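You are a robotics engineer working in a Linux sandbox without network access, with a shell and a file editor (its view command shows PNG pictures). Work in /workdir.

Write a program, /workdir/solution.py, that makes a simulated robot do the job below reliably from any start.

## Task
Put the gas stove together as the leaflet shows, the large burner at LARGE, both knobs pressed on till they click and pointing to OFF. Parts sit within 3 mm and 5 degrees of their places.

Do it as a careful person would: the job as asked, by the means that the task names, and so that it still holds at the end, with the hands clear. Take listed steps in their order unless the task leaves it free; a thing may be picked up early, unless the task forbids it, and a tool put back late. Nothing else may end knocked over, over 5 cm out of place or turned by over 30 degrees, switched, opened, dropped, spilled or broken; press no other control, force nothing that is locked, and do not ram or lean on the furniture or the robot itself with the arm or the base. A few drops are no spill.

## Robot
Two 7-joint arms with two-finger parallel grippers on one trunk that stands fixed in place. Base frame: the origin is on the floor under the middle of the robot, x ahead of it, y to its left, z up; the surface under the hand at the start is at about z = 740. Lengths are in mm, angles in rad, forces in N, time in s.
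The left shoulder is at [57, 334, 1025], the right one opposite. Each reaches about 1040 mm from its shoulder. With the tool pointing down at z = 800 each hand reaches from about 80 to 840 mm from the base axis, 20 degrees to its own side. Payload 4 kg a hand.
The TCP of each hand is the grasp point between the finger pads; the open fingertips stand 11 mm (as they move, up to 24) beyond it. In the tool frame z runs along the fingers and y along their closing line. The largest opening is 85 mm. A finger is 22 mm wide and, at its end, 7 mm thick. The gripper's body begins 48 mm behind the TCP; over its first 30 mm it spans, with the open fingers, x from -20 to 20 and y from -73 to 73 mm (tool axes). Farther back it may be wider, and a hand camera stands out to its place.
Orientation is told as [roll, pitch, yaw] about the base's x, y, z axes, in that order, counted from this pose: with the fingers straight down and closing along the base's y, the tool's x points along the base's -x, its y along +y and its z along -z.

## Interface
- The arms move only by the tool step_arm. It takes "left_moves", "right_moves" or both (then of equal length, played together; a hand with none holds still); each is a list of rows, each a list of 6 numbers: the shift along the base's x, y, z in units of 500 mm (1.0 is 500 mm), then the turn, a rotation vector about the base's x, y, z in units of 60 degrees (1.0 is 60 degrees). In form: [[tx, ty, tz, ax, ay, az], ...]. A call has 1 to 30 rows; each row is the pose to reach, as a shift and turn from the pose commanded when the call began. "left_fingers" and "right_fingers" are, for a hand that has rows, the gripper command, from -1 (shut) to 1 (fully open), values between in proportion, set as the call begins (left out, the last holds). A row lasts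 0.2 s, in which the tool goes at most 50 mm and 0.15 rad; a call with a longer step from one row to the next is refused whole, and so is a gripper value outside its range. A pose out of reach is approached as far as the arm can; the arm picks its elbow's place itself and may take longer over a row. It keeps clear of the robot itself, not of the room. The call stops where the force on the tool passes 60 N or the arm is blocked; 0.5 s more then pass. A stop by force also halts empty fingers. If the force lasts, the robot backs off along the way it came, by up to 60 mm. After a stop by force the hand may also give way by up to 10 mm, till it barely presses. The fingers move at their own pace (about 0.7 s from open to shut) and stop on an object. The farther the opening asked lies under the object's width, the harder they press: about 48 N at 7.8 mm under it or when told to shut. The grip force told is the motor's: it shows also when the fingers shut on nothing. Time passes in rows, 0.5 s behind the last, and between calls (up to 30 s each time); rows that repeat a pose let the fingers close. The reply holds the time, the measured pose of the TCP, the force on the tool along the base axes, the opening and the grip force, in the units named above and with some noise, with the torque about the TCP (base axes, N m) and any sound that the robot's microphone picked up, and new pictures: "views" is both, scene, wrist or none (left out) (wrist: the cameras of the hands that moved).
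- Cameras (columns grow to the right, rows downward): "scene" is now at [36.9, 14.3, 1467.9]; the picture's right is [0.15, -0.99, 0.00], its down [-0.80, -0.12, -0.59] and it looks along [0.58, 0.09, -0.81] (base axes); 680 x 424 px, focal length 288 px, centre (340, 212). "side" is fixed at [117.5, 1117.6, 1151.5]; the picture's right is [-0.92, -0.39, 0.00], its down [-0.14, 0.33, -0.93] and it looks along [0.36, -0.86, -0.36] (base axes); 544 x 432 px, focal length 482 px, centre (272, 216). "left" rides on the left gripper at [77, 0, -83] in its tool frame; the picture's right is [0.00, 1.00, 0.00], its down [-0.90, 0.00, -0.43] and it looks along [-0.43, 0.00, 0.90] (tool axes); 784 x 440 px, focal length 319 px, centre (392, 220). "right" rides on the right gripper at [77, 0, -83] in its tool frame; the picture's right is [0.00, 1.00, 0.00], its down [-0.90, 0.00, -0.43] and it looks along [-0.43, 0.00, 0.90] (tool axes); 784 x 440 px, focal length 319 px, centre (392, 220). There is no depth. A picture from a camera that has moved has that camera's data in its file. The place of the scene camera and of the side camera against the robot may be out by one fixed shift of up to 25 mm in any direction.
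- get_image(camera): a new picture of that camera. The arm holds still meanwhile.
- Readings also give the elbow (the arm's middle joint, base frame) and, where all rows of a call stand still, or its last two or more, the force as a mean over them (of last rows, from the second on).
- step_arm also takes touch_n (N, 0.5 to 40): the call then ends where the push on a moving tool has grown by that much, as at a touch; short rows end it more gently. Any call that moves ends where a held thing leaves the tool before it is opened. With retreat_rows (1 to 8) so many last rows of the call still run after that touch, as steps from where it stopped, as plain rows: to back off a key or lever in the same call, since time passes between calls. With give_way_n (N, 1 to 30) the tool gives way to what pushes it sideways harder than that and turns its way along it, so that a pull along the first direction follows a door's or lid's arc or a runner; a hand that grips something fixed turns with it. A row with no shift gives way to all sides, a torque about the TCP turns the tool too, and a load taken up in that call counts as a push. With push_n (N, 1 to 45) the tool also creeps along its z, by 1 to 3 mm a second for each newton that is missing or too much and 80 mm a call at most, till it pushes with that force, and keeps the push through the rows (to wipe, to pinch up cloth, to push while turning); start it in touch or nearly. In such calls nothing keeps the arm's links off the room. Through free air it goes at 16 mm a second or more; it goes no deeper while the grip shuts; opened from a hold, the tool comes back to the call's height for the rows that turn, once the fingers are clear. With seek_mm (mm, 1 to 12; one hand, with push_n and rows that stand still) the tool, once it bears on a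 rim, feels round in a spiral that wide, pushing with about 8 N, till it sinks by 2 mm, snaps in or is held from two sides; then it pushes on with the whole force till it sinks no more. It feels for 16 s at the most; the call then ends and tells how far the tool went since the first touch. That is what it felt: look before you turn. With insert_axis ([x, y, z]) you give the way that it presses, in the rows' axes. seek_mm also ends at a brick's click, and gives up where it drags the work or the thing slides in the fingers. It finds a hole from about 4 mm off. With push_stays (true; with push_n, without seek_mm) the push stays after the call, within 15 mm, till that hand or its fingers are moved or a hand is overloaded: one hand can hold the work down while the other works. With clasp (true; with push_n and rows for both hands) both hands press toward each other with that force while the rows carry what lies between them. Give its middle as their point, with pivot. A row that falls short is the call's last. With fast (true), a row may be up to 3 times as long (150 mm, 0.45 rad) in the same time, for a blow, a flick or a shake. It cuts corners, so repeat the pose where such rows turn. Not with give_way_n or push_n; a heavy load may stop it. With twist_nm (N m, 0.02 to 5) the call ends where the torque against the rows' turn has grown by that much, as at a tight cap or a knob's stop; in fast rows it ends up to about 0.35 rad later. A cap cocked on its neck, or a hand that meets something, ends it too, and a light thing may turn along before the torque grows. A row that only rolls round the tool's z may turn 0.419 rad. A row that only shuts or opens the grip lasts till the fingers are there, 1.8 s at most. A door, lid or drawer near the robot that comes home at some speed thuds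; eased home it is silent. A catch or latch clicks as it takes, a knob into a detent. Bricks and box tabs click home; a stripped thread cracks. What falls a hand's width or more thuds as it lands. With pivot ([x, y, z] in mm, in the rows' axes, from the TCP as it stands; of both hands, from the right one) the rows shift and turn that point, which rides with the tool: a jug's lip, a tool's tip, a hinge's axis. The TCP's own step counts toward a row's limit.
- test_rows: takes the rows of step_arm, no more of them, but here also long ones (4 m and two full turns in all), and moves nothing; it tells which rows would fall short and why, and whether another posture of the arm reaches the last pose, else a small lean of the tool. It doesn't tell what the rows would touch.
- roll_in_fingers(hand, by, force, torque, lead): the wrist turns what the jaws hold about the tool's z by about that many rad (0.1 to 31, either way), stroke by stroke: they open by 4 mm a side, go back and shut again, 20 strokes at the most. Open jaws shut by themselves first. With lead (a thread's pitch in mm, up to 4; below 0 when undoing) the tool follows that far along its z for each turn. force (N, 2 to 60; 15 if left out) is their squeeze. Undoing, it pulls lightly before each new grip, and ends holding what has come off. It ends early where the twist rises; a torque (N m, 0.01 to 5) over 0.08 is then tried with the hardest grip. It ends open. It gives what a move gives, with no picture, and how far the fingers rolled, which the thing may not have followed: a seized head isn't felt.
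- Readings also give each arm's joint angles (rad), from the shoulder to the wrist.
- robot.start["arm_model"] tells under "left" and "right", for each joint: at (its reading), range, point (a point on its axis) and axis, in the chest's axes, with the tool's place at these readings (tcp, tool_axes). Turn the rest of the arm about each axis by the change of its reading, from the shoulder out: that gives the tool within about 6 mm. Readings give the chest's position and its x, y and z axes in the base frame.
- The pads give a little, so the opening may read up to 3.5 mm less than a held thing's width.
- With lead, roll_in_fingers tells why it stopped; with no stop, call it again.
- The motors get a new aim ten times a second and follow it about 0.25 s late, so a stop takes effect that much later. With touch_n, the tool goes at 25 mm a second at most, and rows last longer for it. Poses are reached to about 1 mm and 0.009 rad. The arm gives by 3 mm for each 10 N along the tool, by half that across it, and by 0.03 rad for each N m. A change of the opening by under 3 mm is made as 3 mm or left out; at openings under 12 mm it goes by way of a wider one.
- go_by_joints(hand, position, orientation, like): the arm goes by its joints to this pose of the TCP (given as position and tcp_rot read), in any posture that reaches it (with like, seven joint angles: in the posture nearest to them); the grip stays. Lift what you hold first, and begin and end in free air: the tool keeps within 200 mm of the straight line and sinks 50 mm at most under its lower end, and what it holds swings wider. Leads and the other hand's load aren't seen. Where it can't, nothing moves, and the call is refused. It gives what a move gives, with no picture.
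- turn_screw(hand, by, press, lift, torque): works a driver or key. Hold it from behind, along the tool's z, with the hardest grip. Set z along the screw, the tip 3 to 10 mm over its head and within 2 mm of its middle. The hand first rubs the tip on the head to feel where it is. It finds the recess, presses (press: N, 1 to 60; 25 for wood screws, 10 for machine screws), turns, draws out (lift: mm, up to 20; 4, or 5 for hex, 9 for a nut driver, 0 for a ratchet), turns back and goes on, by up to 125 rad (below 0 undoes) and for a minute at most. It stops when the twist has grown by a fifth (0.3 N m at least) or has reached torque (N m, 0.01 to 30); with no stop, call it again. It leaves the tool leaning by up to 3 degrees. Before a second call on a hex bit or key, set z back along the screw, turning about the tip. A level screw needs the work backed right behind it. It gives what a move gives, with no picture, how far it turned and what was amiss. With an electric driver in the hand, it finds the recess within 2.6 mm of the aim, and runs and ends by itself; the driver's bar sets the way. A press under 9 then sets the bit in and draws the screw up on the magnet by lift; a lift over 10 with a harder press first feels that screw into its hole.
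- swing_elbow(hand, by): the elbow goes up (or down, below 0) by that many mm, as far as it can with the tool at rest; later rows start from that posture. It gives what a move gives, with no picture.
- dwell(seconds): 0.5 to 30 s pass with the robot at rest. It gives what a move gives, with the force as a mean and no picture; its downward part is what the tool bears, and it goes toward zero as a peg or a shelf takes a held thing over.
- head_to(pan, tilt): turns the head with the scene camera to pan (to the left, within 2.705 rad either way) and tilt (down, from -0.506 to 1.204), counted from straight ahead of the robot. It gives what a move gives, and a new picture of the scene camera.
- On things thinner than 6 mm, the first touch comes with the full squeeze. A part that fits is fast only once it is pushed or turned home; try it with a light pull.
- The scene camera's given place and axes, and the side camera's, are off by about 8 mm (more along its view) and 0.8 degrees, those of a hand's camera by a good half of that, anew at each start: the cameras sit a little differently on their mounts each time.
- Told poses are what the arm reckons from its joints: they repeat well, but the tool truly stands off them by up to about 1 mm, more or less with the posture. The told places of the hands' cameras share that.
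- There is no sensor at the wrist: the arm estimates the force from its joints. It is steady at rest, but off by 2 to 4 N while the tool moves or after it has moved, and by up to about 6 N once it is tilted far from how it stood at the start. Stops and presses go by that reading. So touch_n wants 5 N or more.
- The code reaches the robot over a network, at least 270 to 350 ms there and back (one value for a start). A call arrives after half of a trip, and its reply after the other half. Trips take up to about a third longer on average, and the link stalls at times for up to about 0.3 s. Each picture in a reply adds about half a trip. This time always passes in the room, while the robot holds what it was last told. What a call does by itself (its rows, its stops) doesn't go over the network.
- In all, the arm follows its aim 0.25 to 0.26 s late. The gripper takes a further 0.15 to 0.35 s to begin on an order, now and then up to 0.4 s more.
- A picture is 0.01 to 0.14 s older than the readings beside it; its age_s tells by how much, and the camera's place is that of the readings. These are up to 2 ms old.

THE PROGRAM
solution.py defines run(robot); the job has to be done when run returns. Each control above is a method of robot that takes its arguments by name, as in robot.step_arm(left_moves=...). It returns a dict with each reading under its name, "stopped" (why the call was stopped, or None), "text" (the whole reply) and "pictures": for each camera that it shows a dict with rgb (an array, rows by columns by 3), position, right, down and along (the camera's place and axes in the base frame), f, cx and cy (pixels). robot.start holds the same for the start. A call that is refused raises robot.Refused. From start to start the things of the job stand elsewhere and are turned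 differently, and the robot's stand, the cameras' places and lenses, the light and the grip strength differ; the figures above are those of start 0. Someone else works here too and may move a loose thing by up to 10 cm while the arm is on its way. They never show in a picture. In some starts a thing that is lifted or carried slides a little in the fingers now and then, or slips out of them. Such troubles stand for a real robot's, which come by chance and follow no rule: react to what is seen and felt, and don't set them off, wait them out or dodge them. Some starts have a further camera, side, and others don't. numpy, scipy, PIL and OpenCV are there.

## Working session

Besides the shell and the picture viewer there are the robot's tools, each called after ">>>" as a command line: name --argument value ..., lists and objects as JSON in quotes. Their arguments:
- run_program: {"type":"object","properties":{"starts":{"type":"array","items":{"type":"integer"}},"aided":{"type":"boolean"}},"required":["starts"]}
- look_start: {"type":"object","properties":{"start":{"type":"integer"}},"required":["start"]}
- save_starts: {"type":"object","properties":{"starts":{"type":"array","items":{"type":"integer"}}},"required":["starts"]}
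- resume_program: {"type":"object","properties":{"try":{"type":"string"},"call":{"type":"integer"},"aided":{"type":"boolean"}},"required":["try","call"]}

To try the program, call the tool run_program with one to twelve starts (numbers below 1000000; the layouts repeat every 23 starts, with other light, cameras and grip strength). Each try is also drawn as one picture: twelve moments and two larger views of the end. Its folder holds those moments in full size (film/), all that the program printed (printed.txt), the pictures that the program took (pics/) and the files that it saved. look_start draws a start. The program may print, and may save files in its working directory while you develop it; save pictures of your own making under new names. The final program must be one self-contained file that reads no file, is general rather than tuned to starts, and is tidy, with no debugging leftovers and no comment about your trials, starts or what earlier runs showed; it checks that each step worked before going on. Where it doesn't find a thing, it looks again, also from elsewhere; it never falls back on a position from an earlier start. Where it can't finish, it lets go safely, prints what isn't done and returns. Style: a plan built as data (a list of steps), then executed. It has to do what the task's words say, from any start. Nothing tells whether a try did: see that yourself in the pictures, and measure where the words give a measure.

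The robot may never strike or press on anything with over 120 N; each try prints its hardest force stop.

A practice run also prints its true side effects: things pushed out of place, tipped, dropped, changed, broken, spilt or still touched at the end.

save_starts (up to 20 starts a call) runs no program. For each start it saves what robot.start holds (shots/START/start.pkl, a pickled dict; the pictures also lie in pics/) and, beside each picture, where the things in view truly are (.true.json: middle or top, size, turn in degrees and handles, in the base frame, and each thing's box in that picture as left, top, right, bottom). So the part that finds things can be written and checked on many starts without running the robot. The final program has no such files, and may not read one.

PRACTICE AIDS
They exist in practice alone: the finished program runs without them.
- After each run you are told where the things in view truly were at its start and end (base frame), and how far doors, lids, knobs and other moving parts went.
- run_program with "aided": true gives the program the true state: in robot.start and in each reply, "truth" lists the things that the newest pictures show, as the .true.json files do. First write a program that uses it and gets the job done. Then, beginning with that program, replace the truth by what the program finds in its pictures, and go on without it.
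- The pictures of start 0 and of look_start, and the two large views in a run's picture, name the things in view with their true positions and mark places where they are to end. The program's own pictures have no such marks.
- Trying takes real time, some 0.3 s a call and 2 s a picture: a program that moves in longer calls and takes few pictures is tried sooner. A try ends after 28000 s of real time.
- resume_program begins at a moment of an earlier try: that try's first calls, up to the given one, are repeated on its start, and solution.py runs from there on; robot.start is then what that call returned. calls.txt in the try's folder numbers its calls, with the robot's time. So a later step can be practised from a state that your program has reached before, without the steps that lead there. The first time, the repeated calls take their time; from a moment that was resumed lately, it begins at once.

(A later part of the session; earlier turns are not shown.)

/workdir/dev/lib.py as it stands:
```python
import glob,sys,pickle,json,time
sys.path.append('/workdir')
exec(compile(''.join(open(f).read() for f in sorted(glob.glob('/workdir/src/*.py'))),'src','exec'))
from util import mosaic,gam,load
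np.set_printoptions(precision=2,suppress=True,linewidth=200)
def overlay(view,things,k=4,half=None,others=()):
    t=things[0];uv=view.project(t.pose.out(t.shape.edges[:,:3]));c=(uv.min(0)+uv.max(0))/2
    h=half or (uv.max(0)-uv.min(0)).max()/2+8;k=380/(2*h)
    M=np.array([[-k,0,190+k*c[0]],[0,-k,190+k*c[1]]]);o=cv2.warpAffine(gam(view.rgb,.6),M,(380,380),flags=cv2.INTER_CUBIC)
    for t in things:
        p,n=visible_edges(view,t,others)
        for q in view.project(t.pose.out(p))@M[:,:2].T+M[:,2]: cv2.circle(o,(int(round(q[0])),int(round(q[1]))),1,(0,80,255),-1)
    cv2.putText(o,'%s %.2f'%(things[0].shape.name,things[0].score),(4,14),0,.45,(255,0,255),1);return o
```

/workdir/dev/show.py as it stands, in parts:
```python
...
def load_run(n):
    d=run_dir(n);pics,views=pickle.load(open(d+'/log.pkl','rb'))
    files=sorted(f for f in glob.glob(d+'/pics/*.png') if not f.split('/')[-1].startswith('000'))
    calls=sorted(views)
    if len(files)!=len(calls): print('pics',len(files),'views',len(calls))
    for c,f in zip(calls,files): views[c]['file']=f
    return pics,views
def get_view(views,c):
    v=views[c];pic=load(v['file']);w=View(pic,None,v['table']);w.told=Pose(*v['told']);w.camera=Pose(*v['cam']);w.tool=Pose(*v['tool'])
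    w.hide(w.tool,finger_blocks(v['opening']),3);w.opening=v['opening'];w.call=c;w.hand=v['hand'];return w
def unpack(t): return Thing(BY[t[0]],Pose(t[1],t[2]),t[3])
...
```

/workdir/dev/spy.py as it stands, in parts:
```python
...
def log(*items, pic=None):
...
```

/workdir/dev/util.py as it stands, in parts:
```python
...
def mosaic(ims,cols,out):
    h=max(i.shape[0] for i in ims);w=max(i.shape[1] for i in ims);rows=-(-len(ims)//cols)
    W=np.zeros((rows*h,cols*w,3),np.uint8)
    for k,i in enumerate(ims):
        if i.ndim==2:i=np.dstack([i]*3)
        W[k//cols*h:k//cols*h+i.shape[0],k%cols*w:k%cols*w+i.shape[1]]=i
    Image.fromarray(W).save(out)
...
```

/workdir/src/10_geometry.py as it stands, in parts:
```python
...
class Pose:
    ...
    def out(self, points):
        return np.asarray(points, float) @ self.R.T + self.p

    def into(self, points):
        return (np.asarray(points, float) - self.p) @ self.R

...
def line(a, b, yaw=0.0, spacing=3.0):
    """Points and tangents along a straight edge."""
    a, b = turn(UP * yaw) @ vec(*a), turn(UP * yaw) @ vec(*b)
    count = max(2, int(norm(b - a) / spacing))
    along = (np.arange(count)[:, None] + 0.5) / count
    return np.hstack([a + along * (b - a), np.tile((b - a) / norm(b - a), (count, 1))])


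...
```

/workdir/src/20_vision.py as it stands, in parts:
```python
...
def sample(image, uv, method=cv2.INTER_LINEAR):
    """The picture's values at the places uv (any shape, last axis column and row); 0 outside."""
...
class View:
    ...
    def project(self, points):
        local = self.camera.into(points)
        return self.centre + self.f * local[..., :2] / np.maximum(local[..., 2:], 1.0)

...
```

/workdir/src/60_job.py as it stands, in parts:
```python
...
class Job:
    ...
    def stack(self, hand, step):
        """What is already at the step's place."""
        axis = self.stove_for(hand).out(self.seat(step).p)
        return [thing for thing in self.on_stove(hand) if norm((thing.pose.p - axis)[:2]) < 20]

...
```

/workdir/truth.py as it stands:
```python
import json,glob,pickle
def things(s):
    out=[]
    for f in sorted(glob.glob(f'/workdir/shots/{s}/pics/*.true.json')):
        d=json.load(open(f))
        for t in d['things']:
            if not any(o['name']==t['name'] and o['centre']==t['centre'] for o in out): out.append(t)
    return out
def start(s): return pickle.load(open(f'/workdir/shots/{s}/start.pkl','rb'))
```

>>> run_program --starts '[0,3,4,5,6,7]'

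```text
start 0: the program ran to its end; ended at 705 s after 315 calls; force stops 0; side effects: none; picture: runs/012_start0/film.png
truly, at the start (base frame, mm): gas stove middle [509.0, 102.0, 785.0], turned -87.0 degrees; drip tray middle [376.0, 486.0, 747.0], turned -92.0 degrees; large burner cup middle [400.0, 628.0, 757.0], turned -108.0 degrees; large flame ring middle [482.0, -455.0, 747.0], turned -86.0 degrees; centre burner middle [736.0, 430.0, 757.0], turned 128.0 degrees; pan support middle [580.0, 484.0, 773.0], turned -89.0 degrees; large burner lid middle [574.0, 713.0, 745.0], turned 147.0 degrees; knob ring middle [577.0, 609.0, 744.0], turned -96.0 degrees; drip tray middle [418.0, -269.0, 747.0], turned -82.0 degrees; small burner cup middle [366.0, -443.0, 757.0], turned -152.0 degrees; small flame ring middle [446.0, 729.0, 747.0], turned 17.0 degrees; centre burner middle [857.0, -116.0, 757.0], turned 90.0 degrees; pan support middle [629.0, -308.0, 773.0], turned -90.0 degrees; small burner lid middle [590.0, -511.0, 745.0], turned 155.0 degrees; knob ring middle [907.0, -290.0, 744.0], turned 50.0 degrees; stove knob middle [812.0, 493.0, 754.0], turned -174.0 degrees
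truly, at the end (base frame, mm): gas stove middle [509.0, 102.0, 785.0], turned -87.0 degrees; drip tray middle [519.0, 238.0, 817.0], turned -90.0 degrees; large burner cup middle [519.0, 237.0, 830.0], turned -104.0 degrees; large flame ring middle [519.0, 238.0, 839.0], turned -83.0 degrees; centre burner middle [519.0, 237.0, 849.0], turned 132.0 degrees; pan support middle [519.0, 238.0, 843.0], turned -86.0 degrees; large burner lid middle [518.0, 238.0, 846.0], turned 151.0 degrees; knob ring middle [381.0, 154.0, 814.0], turned -92.0 degrees; drip tray middle [536.0, -31.0, 817.0], turned -79.0 degrees; small burner cup middle [535.0, -32.0, 830.0], turned -148.0 degrees; small flame ring middle [534.0, -32.0, 839.0], turned 20.0 degrees; centre burner middle [534.0, -32.0, 849.0], turned 108.0 degrees; pan support middle [536.0, -31.0, 843.0], turned -87.0 degrees; small burner lid middle [535.0, -32.0, 846.0], turned 158.0 degrees; knob ring middle [388.0, 35.0, 814.0], turned 68.0 degrees; stove knob middle [381.0, 155.0, 832.0], turned -86.0 degrees
The stove is put together.

start 3: the program ran to its end; ended at 712 s after 315 calls; force stops 0; side effects: none; picture: runs/012_start3/film.png
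truly, at the start (base frame, mm): gas stove middle [513.0, -50.0, 785.0], turned -90.0 degrees; drip tray middle [419.0, 325.0, 747.0], turned 94.0 degrees; large burner cup middle [397.0, 554.0, 757.0], turned 5.0 degrees; large flame ring middle [480.0, -658.0, 747.0], turned 126.0 degrees; centre burner middle [717.0, 192.0, 757.0], turned -65.0 degrees; pan support middle [604.0, 312.0, 773.0], turned -91.0 degrees; large burner lid middle [698.0, 589.0, 745.0], turned -94.0 degrees; knob ring middle [697.0, 496.0, 744.0], turned 160.0 degrees; drip tray middle [413.0, -407.0, 747.0], turned -175.0 degrees; small burner cup middle [353.0, -644.0, 757.0], turned -5.0 degrees; small flame ring middle [510.0, 475.0, 747.0], turned 121.0 degrees; centre burner middle [877.0, -425.0, 757.0], turned -143.0 degrees; pan support middle [595.0, -428.0, 773.0], turned -90.0 degrees; small burner lid middle [461.0, -556.0, 745.0], turned -180.0 degrees; knob ring middle [781.0, -421.0, 744.0], turned -52.0 degrees; stove knob middle [842.0, 202.0, 754.0], turned -94.0 degrees
truly, at the end (base frame, mm): gas stove middle [513.0, -50.0, 785.0], turned -90.0 degrees; drip tray middle [530.0, 85.0, 817.0], turned 98.0 degrees; large burner cup middle [531.0, 85.0, 830.0], turned 5.0 degrees; large flame ring middle [532.0, 85.0, 839.0], turned 127.0 degrees; centre burner middle [531.0, 85.0, 849.0], turned -65.0 degrees; pan support middle [530.0, 85.0, 843.0], turned -90.0 degrees; large burner lid middle [532.0, 85.0, 846.0], turned -91.0 degrees; knob ring middle [387.0, 11.0, 814.0], turned 160.0 degrees; drip tray middle [530.0, -185.0, 817.0], turned -172.0 degrees; small burner cup middle [531.0, -185.0, 830.0], turned -5.0 degrees; small flame ring middle [531.0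, -186.0, 839.0], turned 121.0 degrees; centre burner middle [531.0, -186.0, 849.0], turned -98.0 degrees; pan support middle [530.0, -184.0, 843.0], turned -90.0 degrees; small burner lid middle [531.0, -186.0, 846.0], turned 180.0 degrees; knob ring middle [386.0, -110.0, 814.0], turned -53.0 degrees; stove knob middle [387.0, 10.0, 832.0], turned -89.0 degrees
The stove is put together.

start 4: the program ran to its end; ended at 273 s after 113 calls; force stops 0; side effects: none; picture: runs/012_start4/film.png
truly, at the start (base frame, mm): gas stove middle [508.0, -55.0, 785.0], turned -92.0 degrees; drip tray middle [380.0, 312.0, 747.0], turned -84.0 degrees; large burner cup middle [307.0, 516.0, 757.0], turned -42.0 degrees; large flame ring middle [500.0, -647.0, 747.0], turned -44.0 degrees; centre burner middle [878.0, 187.0, 757.0], turned -147.0 degrees; pan support middle [583.0, 337.0, 773.0], turned -89.0 degrees; large burner lid middle [658.0, 563.0, 745.0], turned 89.0 degrees; knob ring middle [735.0, 254.0, 744.0], turned 148.0 degrees; drip tray middle [395.0, -422.0, 747.0], turned -90.0 degrees; small burner cup middle [357.0, -600.0, 757.0], turned 36.0 degrees; small flame ring middle [414.0, 512.0, 747.0], turned 33.0 degrees; centre burner middle [746.0, -350.0, 757.0], turned 47.0 degrees; pan support middle [591.0, -449.0, 773.0], turned -93.0 degrees; small burner lid middle [838.0, -555.0, 745.0], turned -179.0 degrees; knob ring middle [884.0, -340.0, 744.0], turned 44.0 degrees; stove knob middle [736.0, 392.0, 754.0], turned -111.0 degrees
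truly, at the end (base frame, mm): gas stove middle [508.0, -55.0, 785.0], turned -92.0 degrees; drip tray middle [529.0, 79.0, 817.0], turned -87.0 degrees; large burner cup middle [307.0, 516.0, 757.0], turned -42.0 degrees; large flame ring middle [500.0, -647.0, 747.0], turned -44.0 degrees; centre burner middle [878.0, 187.0, 757.0], turned -147.0 degrees; pan support middle [583.0, 337.0, 773.0], turned -89.0 degrees; large burner lid middle [658.0, 563.0, 745.0], turned 89.0 degrees; knob ring middle [735.0, 254.0, 744.0], turned 148.0 degrees; drip tray middle [521.0, -190.0, 817.0], turned -94.0 degrees; small burner cup middle [357.0, -600.0, 757.0], turned 36.0 degrees; small flame ring middle [414.0, 512.0, 747.0], turned 33.0 degrees; centre burner middle [746.0, -350.0, 757.0], turned 47.0 degrees; pan support middle [591.0, -449.0, 773.0], turned -93.0 degrees; small burner lid middle [838.0, -555.0, 745.0], turned -179.0 degrees; knob ring middle [884.0, -340.0, 744.0], turned 44.0 degrees; stove knob middle [736.0, 392.0, 754.0], turned -111.0 degrees
Stopped: no large burner cup was found.
Not done: the large burner cup at LARGE, the small burner cup at SMALL, the centre burner at LARGE, the centre burner at SMALL, the large flame ring at LARGE, the small flame ring at SMALL, the large burner lid at LARGE, the small burner lid at SMALL, the pan support at LARGE, the pan support at SMALL, the knob ring at LARGE, the knob ring at SMALL, the knob at LARGE, the knob at SMALL.

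start 5: the program ran to its end; ended at 713 s after 316 calls; force stops 0; side effects: none; picture: runs/012_start5/film.png
truly, at the start (base frame, mm): gas stove middle [494.0, 15.0, 785.0], turned -90.0 degrees; drip tray middle [338.0, 405.0, 747.0], turned -93.0 degrees; large burner cup middle [478.0, 629.0, 757.0], turned -85.0 degrees; large flame ring middle [471.0, -595.0, 747.0], turned 74.0 degrees; centre burner middle [754.0, 362.0, 757.0], turned 50.0 degrees; pan support middle [574.0, 380.0, 773.0], turned -85.0 degrees; large burner lid middle [600.0, 565.0, 745.0], turned 9.0 degrees; knob ring middle [397.0, 576.0, 744.0], turned -169.0 degrees; drip tray middle [342.0, -450.0, 747.0], turned 92.0 degrees; small burner cup middle [328.0, -599.0, 757.0], turned -173.0 degrees; small flame ring middle [261.0, 557.0, 747.0], turned -140.0 degrees; centre burner middle [587.0, -292.0, 757.0], turned -35.0 degrees; pan support middle [526.0, -412.0, 773.0], turned -88.0 degrees; small burner lid middle [772.0, -499.0, 745.0], turned -103.0 degrees; knob ring middle [753.0, -380.0, 744.0], turned 177.0 degrees; stove knob middle [772.0, 507.0, 754.0], turned 154.0 degrees
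truly, at the end (base frame, mm): gas stove middle [494.0, 15.0, 785.0], turned -90.0 degrees; drip tray middle [511.0, 150.0, 817.0], turned -91.0 degrees; large burner cup middle [512.0, 150.0, 830.0], turned -85.0 degrees; large flame ring middle [512.0, 150.0, 839.0], turned 74.0 degrees; centre burner middle [512.0, 149.0, 849.0], turned 49.0 degrees; pan support middle [511.0, 150.0, 843.0], turned -90.0 degrees; large burner lid middle [512.0, 149.0, 846.0], turned 9.0 degrees; knob ring middle [368.0, 74.0, 814.0], turned -169.0 degrees; drip tray middle [513.0, -120.0, 817.0], turned 93.0 degrees; small burner cup middle [512.0, -120.0, 830.0], turned -172.0 degrees; small flame ring middle [512.0, -119.0, 839.0], turned -141.0 degrees; centre burner middle [512.0, -119.0, 849.0], turned -34.0 degrees; pan support middle [512.0, -120.0, 843.0], turned -90.0 degrees; small burner lid middle [513.0, -119.0, 846.0], turned -103.0 degrees; knob ring middle [368.0, -46.0, 814.0], turned 178.0 degrees; stove knob middle [369.0, 74.0, 832.0], turned -89.0 degrees
The stove is put together.

start 6: the program ran to its end; ended at 733 s after 315 calls; force stops 0; side effects: none; picture: runs/012_start6/film.png
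truly, at the start (base frame, mm): gas stove middle [439.0, -49.0, 785.0], turned -93.0 degrees; drip tray middle [366.0, 325.0, 747.0], turned -90.0 degrees; large burner cup middle [301.0, 496.0, 757.0], turned -137.0 degrees; large flame ring middle [448.0, -619.0, 747.0], turned -153.0 degrees; centre burner middle [733.0, 299.0, 757.0], turned 14.0 degrees; pan support middle [545.0, 328.0, 773.0], turned -90.0 degrees; large burner lid middle [778.0, 455.0, 745.0], turned 75.0 degrees; knob ring middle [468.0, 521.0, 744.0], turned -7.0 degrees; drip tray middle [348.0, -450.0, 747.0], turned 18.0 degrees; small burner cup middle [331.0, -679.0, 757.0], turned -93.0 degrees; small flame ring middle [679.0, 558.0, 747.0], turned -144.0 degrees; centre burner middle [793.0, -281.0, 757.0], turned 24.0 degrees; pan support middle [548.0, -475.0, 773.0], turned -90.0 degrees; small burner lid middle [671.0, -679.0, 745.0], turned -68.0 degrees; knob ring middle [794.0, -412.0, 744.0], turned -65.0 degrees; stove knob middle [593.0, 507.0, 754.0], turned -142.0 degrees
truly, at the end (base frame, mm): gas stove middle [439.0, -49.0, 785.0], turned -93.0 degrees; drip tray middle [462.0, 86.0, 817.0], turned -90.0 degrees; large burner cup middle [463.0, 85.0, 830.0], turned -140.0 degrees; large flame ring middle [463.0, 85.0, 839.0], turned -155.0 degrees; centre burner middle [462.0, 85.0, 849.0], turned 10.0 degrees; pan support middle [463.0, 85.0, 843.0], turned -93.0 degrees; large burner lid middle [462.0, 85.0, 846.0], turned 72.0 degrees; knob ring middle [316.0, 18.0, 814.0], turned -10.0 degrees; drip tray middle [448.0, -184.0, 817.0], turned 15.0 degrees; small burner cup middle [449.0, -185.0, 830.0], turned -96.0 degrees; small flame ring middle [450.0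, -185.0, 839.0], turned -147.0 degrees; centre burner middle [450.0, -185.0, 849.0], turned 21.0 degrees; pan support middle [448.0, -184.0, 843.0], turned -93.0 degrees; small burner lid middle [450.0, -185.0, 846.0], turned -71.0 degrees; knob ring middle [309.0, -102.0, 814.0], turned 173.0 degrees; stove knob middle [316.0, 18.0, 832.0], turned -92.0 degrees
The stove is put together.

start 7: the program ran to its end; ended at 695 s after 315 calls; force stops 0; side effects: none; picture: runs/012_start7/film.png
truly, at the start (base frame, mm): gas stove middle [449.0, 49.0, 785.0], turned -91.0 degrees; drip tray middle [346.0, 446.0, 747.0], turned -90.0 degrees; large burner cup middle [292.0, 597.0, 757.0], turned -155.0 degrees; large flame ring middle [705.0, -530.0, 747.0], turned 17.0 degrees; centre burner middle [658.0, 416.0, 757.0], turned 169.0 degrees; pan support middle [526.0, 459.0, 773.0], turned -90.0 degrees; large burner lid middle [441.0, 661.0, 745.0], turned 47.0 degrees; knob ring middle [562.0, 615.0, 744.0], turned 101.0 degrees; drip tray middle [314.0, -321.0, 747.0], turned 172.0 degrees; small burner cup middle [363.0, -526.0, 757.0], turned -149.0 degrees; small flame ring middle [737.0, 456.0, 747.0], turned 175.0 degrees; centre burner middle [807.0, -188.0, 757.0], turned 176.0 degrees; pan support middle [516.0, -372.0, 773.0], turned -80.0 degrees; small burner lid middle [522.0, -573.0, 745.0], turned -37.0 degrees; knob ring middle [812.0, -271.0, 744.0], turned 68.0 degrees; stove knob middle [708.0, 546.0, 754.0], turned -171.0 degrees
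truly, at the end (base frame, mm): gas stove middle [449.0, 49.0, 785.0], turned -91.0 degrees; drip tray middle [469.0, 184.0, 817.0], turned -87.0 degrees; large burner cup middle [468.0, 184.0, 830.0], turned -156.0 degrees; large flame ring middle [468.0, 185.0, 839.0], turned 16.0 degrees; centre burner middle [468.0, 184.0, 849.0], turned 169.0 degrees; pan support middle [469.0, 185.0, 843.0], turned -90.0 degrees; large burner lid middle [468.0, 185.0, 846.0], turned 47.0 degrees; knob ring middle [325.0, 111.0, 814.0], turned 100.0 degrees; drip tray middle [465.0, -86.0, 817.0], turned 175.0 degrees; small burner cup middle [465.0, -86.0, 830.0], turned -150.0 degrees; small flame ring middle [465.0, -86.0, 839.0], turned 174.0 degrees; centre burner middle [465.0, -86.0, 849.0], turned 175.0 degrees; pan support middle [465.0, -86.0, 843.0], turned -91.0 degrees; small burner lid middle [464.0, -86.0, 846.0], turned -37.0 degrees; knob ring middle [322.0, -9.0, 814.0], turned 67.0 degrees; stove knob middle [324.0, 111.0, 832.0], turned -91.0 degrees
The stove is put together.
```

```bash
cd /workdir; grep -n 'seen\|travel left' runs/012_start4/log.txt | sed -n '8,22p;40,62p' | cut -c1-130; cat > dev/stats.py <<'E'
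import re,sys,glob,collections,numpy as np
np.set_printoptions(precision=1,suppress=True,linewidth=200)
D=collections.defaultdict(list)
for d in [f for a in sys.argv[1:] for f in sorted(glob.glob('/workdir/runs/%s*/log.txt'%a))]:
    step=None
    for l in open(d):
        l=l.split('] ',1)[1]
        if l.startswith('====='): step=re.sub(r'large |small | at .*|the ','',l[6:].strip());continue
        m=re.match(r'(before grasp|grip|held level|held wide|down|check|pressed|guide)',l)
        if m: D[m[1],step].append([float(x) for x in re.findall(r'-?\d+\.\d*',l)])
for tag in ('before grasp','grip','held level','guide','down','check','pressed'):
    for (t,s),v in D.items():
        if t==tag:
            v=np.array(v);print('%-12s %-13s %3d'%(t,s,len(v)),' '.join('%.1f:%.1f'%(a,b) if abs(b-a)>.6 or abs(b)>1 else '%.2f:%.2f'%(a,b) for a,b in zip(v.min(0),v.max(0))))
E
python3 dev/stats.py 012; grep -h 'calib [0-9]' runs/012*/log.txt
```

```text
14:[19 53s] travel left [([ 400.,  490., 1020.])] [0.  0.  1.2]
33:[40 100s] travel left [([425., 415., 976.])] [0.   0.3  0.57]
34:[42 104s]   seen drip tray [379.42 311.18 739.88] -1 0.96 0.97
35:[42 104s]   seen pan support [582.81 336.73 739.87] 1 0.90 0.95
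36:[42 104s]   seen small flame ring [413.33 511.29 739.86] 0 0.90 0.96
37:[42 104s] travel left [([656., 425., 976.])] [0.   0.3  1.75]
38:[44 110s]   seen knob ring [734.7  254.68 739.86] 0 0.97 0.94
39:[44 110s]   seen large burner lid [657.68 563.16 739.86] 0 0.89 0.89
40:[44 110s]   seen drip tray [379.42 311.36 739.89] -1 0.87 0.97
41:[44 110s]   seen small flame ring [412.9  511.75 739.86] 0 0.86 0.99
42:[44 110s]   seen knob [735.91 392.33 739.86] -22 0.84 0.84
43:[44 110s]   seen pan support [582.08 336.92 739.88] 1 0.84 0.94
44:[44 110s] travel left [([749., 295., 957.])] [ 0.   -0.1   0.34]
45:[46 116s]   seen knob ring [734.67 253.82 739.86] 0 0.96 0.88
46:[46 116s]   seen large burner lid [657.85 561.45 739.85] 0 0.93 0.89
70:[54 136s]   seen knob [ 639.74 -602.51  740.84] 154 0.89 0.76
71:[54 136s]   seen small burner lid [ 838.54 -553.79  740.84] 0 0.87 0.91
77:[56 140s] travel left [([436., 405., 821.])] [ 0.5 -0.   2.6]
80:[62 153s] travel left [([422., 381., 863.]), ([572., 148., 863.])] [0.5  0.   2.58]
86:[69 168s] travel left [([ 400.,  490., 1020.])] [0.  0.  1.2]
100:[85 203s] travel left [([385., 345., 976.])] [0.   0.3  0.38]
101:[87 207s]   seen pan support [582.97 337.2  739.87] 1 0.57 0.96
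102:[87 207s] travel left [([586., 505., 976.])] [0.   0.3  1.21]
103:[89 212s]   seen knob ring [734.7  254.74 739.86] 0 0.93 0.97
104:[89 212s]   seen small flame ring [413.59 511.41 739.86] 0 0.88 0.97
105:[89 212s]   seen knob [735.82 392.34 739.86] -22 0.86 0.81
106:[89 212s]   seen large burner lid [657.79 562.87 739.86] 0 0.81 0.95
107:[89 212s]   seen pan support [582.51 336.7  739.86] 1 0.81 0.88
108:[89 212s]   seen knob [636.03 260.62 739.86] 112 0.57 0.49
109:[89 212s] travel left [([726., 419., 957.])] [ 0.   -0.1   0.52]
110:[91 216s]   seen knob ring [734.92 254.19 739.86] 0 0.96 0.94
111:[91 216s]   seen centre burner [877.63 186.02 739.86] 0 0.92 0.94
112:[91 216s]   seen large burner lid [657.99 562.13 739.85] 0 0.89 0.89
113:[91 216s]   seen knob [736.05 391.97 739.86] -22 0.81 0.86
114:[91 216s]   seen centre burner [687.79 911.9  739.86] 0 0.65 0.03
116:[91 216s] travel left [([ 400.,  490., 1020.])] [0.  0.  1.2]
119:[94 223s]   seen large flame ring [ 501.54 -646.79  740.84] 0 0.87 0.98
121:[96 228s]   seen knob [ 639.33 -603.73  740.84] 153 0.89 0.87
before grasp drip tray      12 -0.8:1.3 -1.0:0.7 -0.4:0.9 -0.00:-0.00 0.78:0.97
before grasp burner cup     10 -1.4:0.5 -1.0:0.2 -0.7:0.4 0.00:0.00 0.83:0.96
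before grasp centre burner  10 -0.5:0.2 -0.4:0.6 -0.36:-0.04 0.00:0.00 0.79:0.98
before grasp flame ring     10 -0.9:0.6 -0.4:0.7 -0.5:0.3 -0.00:-0.00 0.92:0.97
before grasp burner lid     10 -0.8:1.2 -1.3:1.4 -1.0:0.1 0.00:0.00 0.82:0.93
before grasp pan support    10 -0.2:0.8 -1.1:0.5 -0.37:0.11 -0.12:0.18 0.81:0.92
before grasp knob ring      10 -0.4:0.8 -0.5:1.0 -0.17:0.28 -0.00:-0.00 0.80:0.94
before grasp knob           10 -0.8:0.4 -0.5:0.8 -0.6:0.2 -1.7:2.5 0.70:0.94
grip         drip tray      12 2.9:4.4 32.0:45.1 -0.6:0.6 -0.6:0.9 -0.4:0.8 -1.4:2.1 -1.8:1.4 -0.4:3.3
grip         burner cup     10 55.2:67.7 36.4:47.8 -0.9:0.6 -0.5:0.8 -0.2:1.4 -0.5:1.2 -1.2:1.3 -0.1:2.1
grip         centre burner  10 25.2:25.6 37.0:48.0 -0.4:0.7 -0.6:0.5 -0.2:0.6 -1.5:2.1 -1.4:1.0 -0.9:4.4
grip         flame ring     10 54.4:68.0 36.5:47.2 -0.6:0.3 -0.27:0.26 -0.7:0.9 -1.1:1.4 -1.4:1.5 -0.5:5.2
grip         burner lid     10 56.0:70.0 36.2:47.7 -0.1:0.6 -0.1:0.6 -0.4:0.5 -1.1:2.4 -1.2:2.1 -1.1:3.7
grip         pan support    10 4.8:4.9 35.1:45.8 -0.6:0.7 -0.6:0.6 -0.3:0.6 -2.0:0.7 -2.3:2.2 -1.2:3.6
grip         knob ring      10 46.7:48.1 35.9:47.2 -0.7:0.7 -0.8:0.5 -0.8:1.4 -0.4:0.7 -1.3:1.5 -1.1:3.1
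grip         knob           10 36.4:38.0 36.8:47.8 -0.5:0.9 -0.5:0.6 -0.4:0.9 -1.4:1.6 -1.7:2.5 -0.8:2.0
held level   drip tray      12 -4.1:3.9 -3.1:3.6 2.1:5.0 0.41:0.63 -3.6:3.8 -2.3:3.2 0.5:2.2 -1.8:1.8 -0.8:0.4 -0.09:0.15 0.59:0.81
held level   burner cup     10 -0.3:1.7 -0.6:0.5 -0.3:1.6 0.65:0.79 -0.9:1.2 -0.8:0.5 -0.1:1.9 -0.23:0.24 -1.2:-0.6 -0.01:0.03 0.69:0.82
held level   centre burner  10 -1.7:0.7 -0.5:0.2 -0.2:2.3 0.82:1.00 -1.7:0.7 -0.6:0.2 -0.3:1.9 -0.08:0.37 -1.1:0.9 -0.03:-0.00 0.86:1.00
held level   flame ring     10 -0.6:0.7 -0.3:0.3 -0.7:0.8 0.88:0.98 -0.7:0.7 -0.3:0.3 -0.7:1.3 -0.28:0.18 -1.1:0.2 -0.04:-0.00 0.93:0.98
held level   burner lid     10 -0.7:0.3 -0.6:0.5 -0.1:0.9 0.70:0.93 -1.0:0.1 -0.6:0.5 0.3:1.2 -0.9:0.1 -0.7:0.1 -0.01:0.03 0.69:0.94
held level   pan support    10 -0.6:0.9 -0.5:0.3 -0.4:0.8 0.78:0.94 -0.7:0.9 -0.4:0.3 -0.5:0.7 -0.21:0.16 -0.5:0.2 -0.23:0.27 0.79:0.94
held level   knob ring      10 -0.9:0.6 -0.6:0.2 -0.7:1.4 0.62:0.99 -1.0:1.5 -0.6:0.5 -1.1:1.3 -0.5:0.4 -0.7:1.8 -0.03:0.03 0.67:0.96
held level   knob           11 -1.6:1.2 -0.7:0.5 -0.6:2.4 0.73:0.92 -1.6:1.3 -0.5:0.5 -0.7:2.2 -0.8:0.6 -1.1:1.3 -5.8:2.2 0.74:0.95
guide        drip tray      12 -0.6:0.8 -0.8:1.4 -0.00:-0.00 -0.6:0.8 -0.8:1.4 -0.00:-0.00 0.68:0.94
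guide        burner cup     10 -0.3:0.6 -0.5:0.8 -0.01:-0.00 -0.3:0.6 -0.5:0.8 -3.0:-3.0 0.54:1.00
guide        centre burner  10 -0.5:0.6 -1.0:1.0 0.00:0.03 -0.4:1.1 -0.4:0.9 -19.0:-19.0 0.68:0.87
guide        flame ring     10 -0.7:0.5 -1.5:0.8 -0.01:0.01 -0.3:1.0 -0.9:0.5 -19.0:-19.0 0.69:0.93
guide        burner lid     20 -0.8:0.5 -1.1:1.6 -0.04:0.02 -1.0:1.7 -1.0:1.0 -9.0:-9.0 0.59:0.98
guide        pan support    10 -0.8:0.2 -0.8:0.4 -0.01:0.04 -1.3:0.8 -0.7:0.7 -0.06:0.10 0.84:0.96
guide        knob ring      10 -0.6:0.3 -0.6:1.0 0.00:0.00 -0.6:0.3 -0.6:1.0 0.00:0.00 0.51:0.92
guide        knob           11 -0.9:0.5 -0.6:1.1 0.00:0.00 -0.9:0.5 -0.6:1.1 -8.0:-8.0 0.57:0.89
down         drip tray      12 -0.6:1.1 -0.8:0.7 -0.6:0.8 -1.9:1.2 -1.4:2.5 1.1:5.2 2.9:4.4
down         burner cup     10 -0.3:0.7 -0.6:0.8 -0.6:0.5 -1.3:0.6 -1.4:1.0 0.1:6.0 55.2:67.7
down         centre burner  10 -0.7:0.9 -0.5:0.6 -1.8:0.0 -2.1:2.0 -2.3:1.7 0.2:6.3 25.2:25.6
down         flame ring     10 -0.2:0.9 -0.9:0.7 -0.8:0.1 -1.8:1.7 -2.2:1.8 0.9:4.4 54.1:68.0
down         burner lid     10 -0.3:0.6 -1.0:0.7 -1.2:0.1 -1.9:1.3 -1.8:1.7 0.7:5.9 56.0:70.0
down         pan support    10 -0.7:0.6 -0.6:0.6 -0.5:0.5 -1.9:1.2 -1.9:2.1 -0.3:4.0 4.8:4.9
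down         knob ring      10 -0.5:0.7 -0.4:0.6 -0.4:1.1 -1.7:1.0 -2.1:1.8 1.4:8.4 46.7:48.1
down         knob           10 -0.30:0.30 -0.8:0.3 -0.2:1.3 -2.6:1.1 -1.3:2.4 1.6:8.2 36.4:38.0
check        drip tray      12 -1.0:1.0 -1.2:1.0 -0.5:1.0 -0.18:0.15 -0.1:0.6 -0.03:0.01 0.67:0.90 -0.9:1.3 -1.1:1.5 -0.06:0.07 0.66:0.90
check        burner cup     10 -0.3:1.2 -0.4:0.8 -0.9:0.7 -0.7:0.9 -1.0:0.3 -0.01:0.01 0.77:0.87 -0.3:0.7 -0.6:0.9 -0.00:0.02 0.74:0.88
check        centre burner  10 -1.2:1.5 -1.1:1.1 -1.1:-0.1 -0.6:0.6 -0.7:0.8 -0.01:0.01 0.69:0.97 -1.0:1.6 -1.1:1.2 -0.00:-0.00 0.69:0.97
check        flame ring     10 -0.1:2.1 -2.0:1.2 -0.9:0.9 -1.5:0.8 -1.0:1.0 -0.02:0.01 0.78:0.85 -0.1:1.9 -1.6:1.2 -0.01:0.02 0.76:0.86
check        burner lid     10 -0.5:2.1 -0.9:1.3 -2.3:-0.5 -1.9:1.1 -1.5:0.2 0.01:0.03 0.77:0.86 -1.4:2.0 -1.1:1.8 -0.03:-0.01 0.59:0.87
check        pan support    10 -1.0:1.4 -0.3:1.5 -0.5:0.2 -0.3:0.4 -0.42:-0.03 -0.3:0.4 0.74:0.87 -1.1:1.2 -0.4:1.4 -0.04:0.00 0.70:0.87
check        knob ring      10 -0.5:0.8 -0.5:0.9 -1.2:0.5 -1.1:0.6 -1.6:4.5 -0.00:0.03 0.73:0.92 -0.2:0.8 -0.7:1.0 -0.01:0.01 0.71:0.91
check        knob           20 -0.4:0.9 -0.8:0.8 -0.8:1.9 -0.9:0.8 -0.5:1.2 -2.2:2.8 0.82:0.95 -0.9:0.7 -0.7:0.6 0.00:0.01 0.78:0.93
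pressed      knob           13 25.0:40.0 -0.8:0.9 -0.7:1.1 -0.7:1.2 -3.4:1.0 -1.9:1.2 -1.6:5.3
[19 39s] calib 809.93 [-1.91 -2.03 -5.23] [526.82 102.75 809.93] 0.12
[35 74s] calib 809.93 [-2.37  4.74  3.82] [527.58 102.86 809.92] 0.23
[19 52s] calib 809.83 [ 0.07 -3.32  0.13] [529.88 -49.43 809.84] 0.19
[35 87s] calib 810.13 [-5.01  1.83  2.31] [529.39 -49.   810.14] 0.13
[19 53s] calib 809.83 [ 2.5  -7.17 -0.82] [524.94 -55.47 809.86] 0.20
[37 93s] calib 810.83 [-4.64 -1.2   3.74] [525.71 -55.07 810.84] 0.23
[19 40s] calib 809.03 [-2.42 -2.08  5.2 ] [511.    13.95 809.07] 0.51
[35 75s] calib 809.73 [ 1.42 -2.31  2.13] [511.75  14.39 809.74] 0.13
[19 49s] calib 809.93 [ 1.7  -2.61  1.27] [455.42 -49.55 809.95] 0.16
[35 85s] calib 810.23 [0.1  2.94 2.17] [454.78 -49.34 810.27] 0.44
[19 39s] calib 809.83 [-2.83 -5.41  0.48] [466.47  48.68 809.85] 0.17
[35 74s] calib 809.93 [-2.84 -1.42  6.1 ] [466.5   49.11 809.94] 0.15
```

```bash
cd /workdir && python3 - <<'E'
import sys; sys.path.insert(0,'/workdir/dev')
from show import *
pics,views=load_run('12.4')
ims=[gam(get_view(views,c).rgb) for c in (42,44,46,87)]
mosaic([cv2.resize(i,None,fx=.75,fy=.75,interpolation=cv2.INTER_AREA) for i in ims],2,'/workdir/pics/m.png')
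import truth
r=[]
for s in range(23):
    T=truth.things(s);st=[t for t in T if t['name']=='gas stove'][0]
    r+=[np.array(t['centre'][:2])-st['centre'][:2] for t in T if t is not st]
r=np.array(r);print(r.min(0),r.max(0))
E
```

```text
[-233. -642.] [401. 649.]
```

View /workdir/pics/m.png

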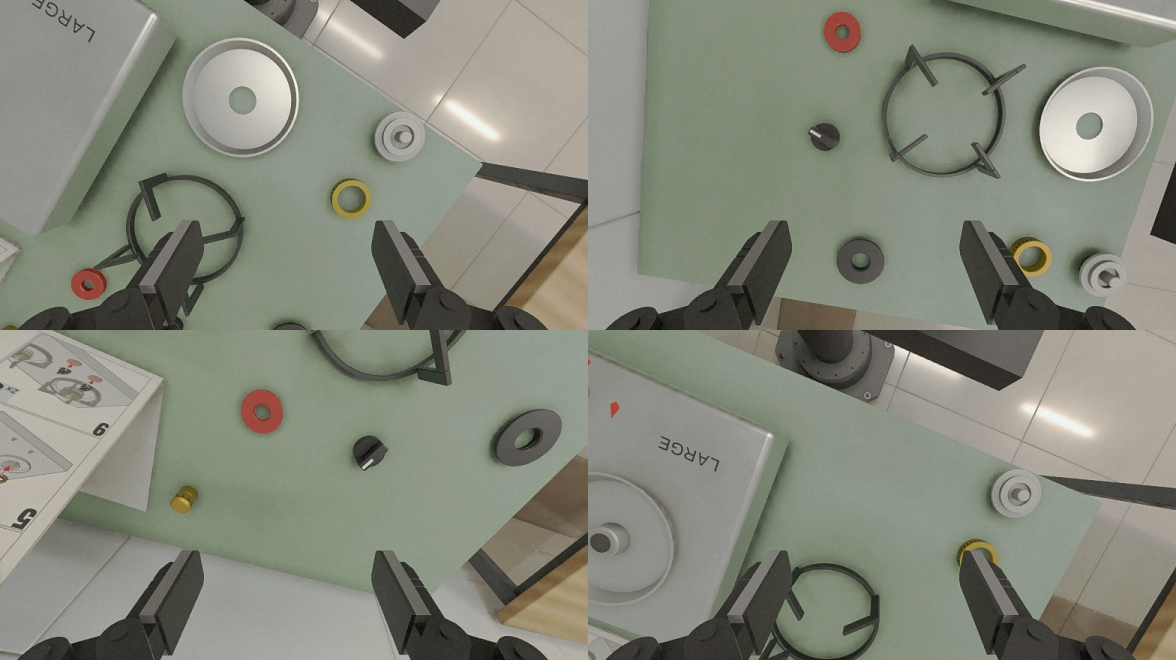

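```bash
cd /workdir && python3 - <<'E'
import sys; sys.path.insert(0,'/workdir/dev')
from show import *
ims=[]
for run in ('12.0','12.5'):
  pics,views=load_run(run)
  for p in pics:
    if p['tag']=='held' and p['thing'][0] in('large flame ring','centre burner','small flame ring'):
        t=unpack(p['thing']);v=get_view(views,p['call']);e=t.pose.into(v.camera.p);a0=np.arctan2(e[1],e[0]);r=t.shape.radius
        z,s=np.meshgrid(np.arange(36,-2,-.125),np.arange(-20,20,.125),indexing='ij');a=a0+s/r
        im=gam(sample(v.rgb,v.project(t.pose.out(np.stack([r*np.cos(a),r*np.sin(a),z],-1)))),.6).copy()
        for h in range(0,36,5): cv2.line(im,(0,(36-h)*8),(12,(36-h)*8),(255,0,0),1);cv2.putText(im,str(h),(14,(36-h)*8+4),0,.35,(0,0,255),1)
        ims.append(im)
mosaic(ims[:8],4,'/workdir/pics/m.png')
E
```

```text
(no output)
```

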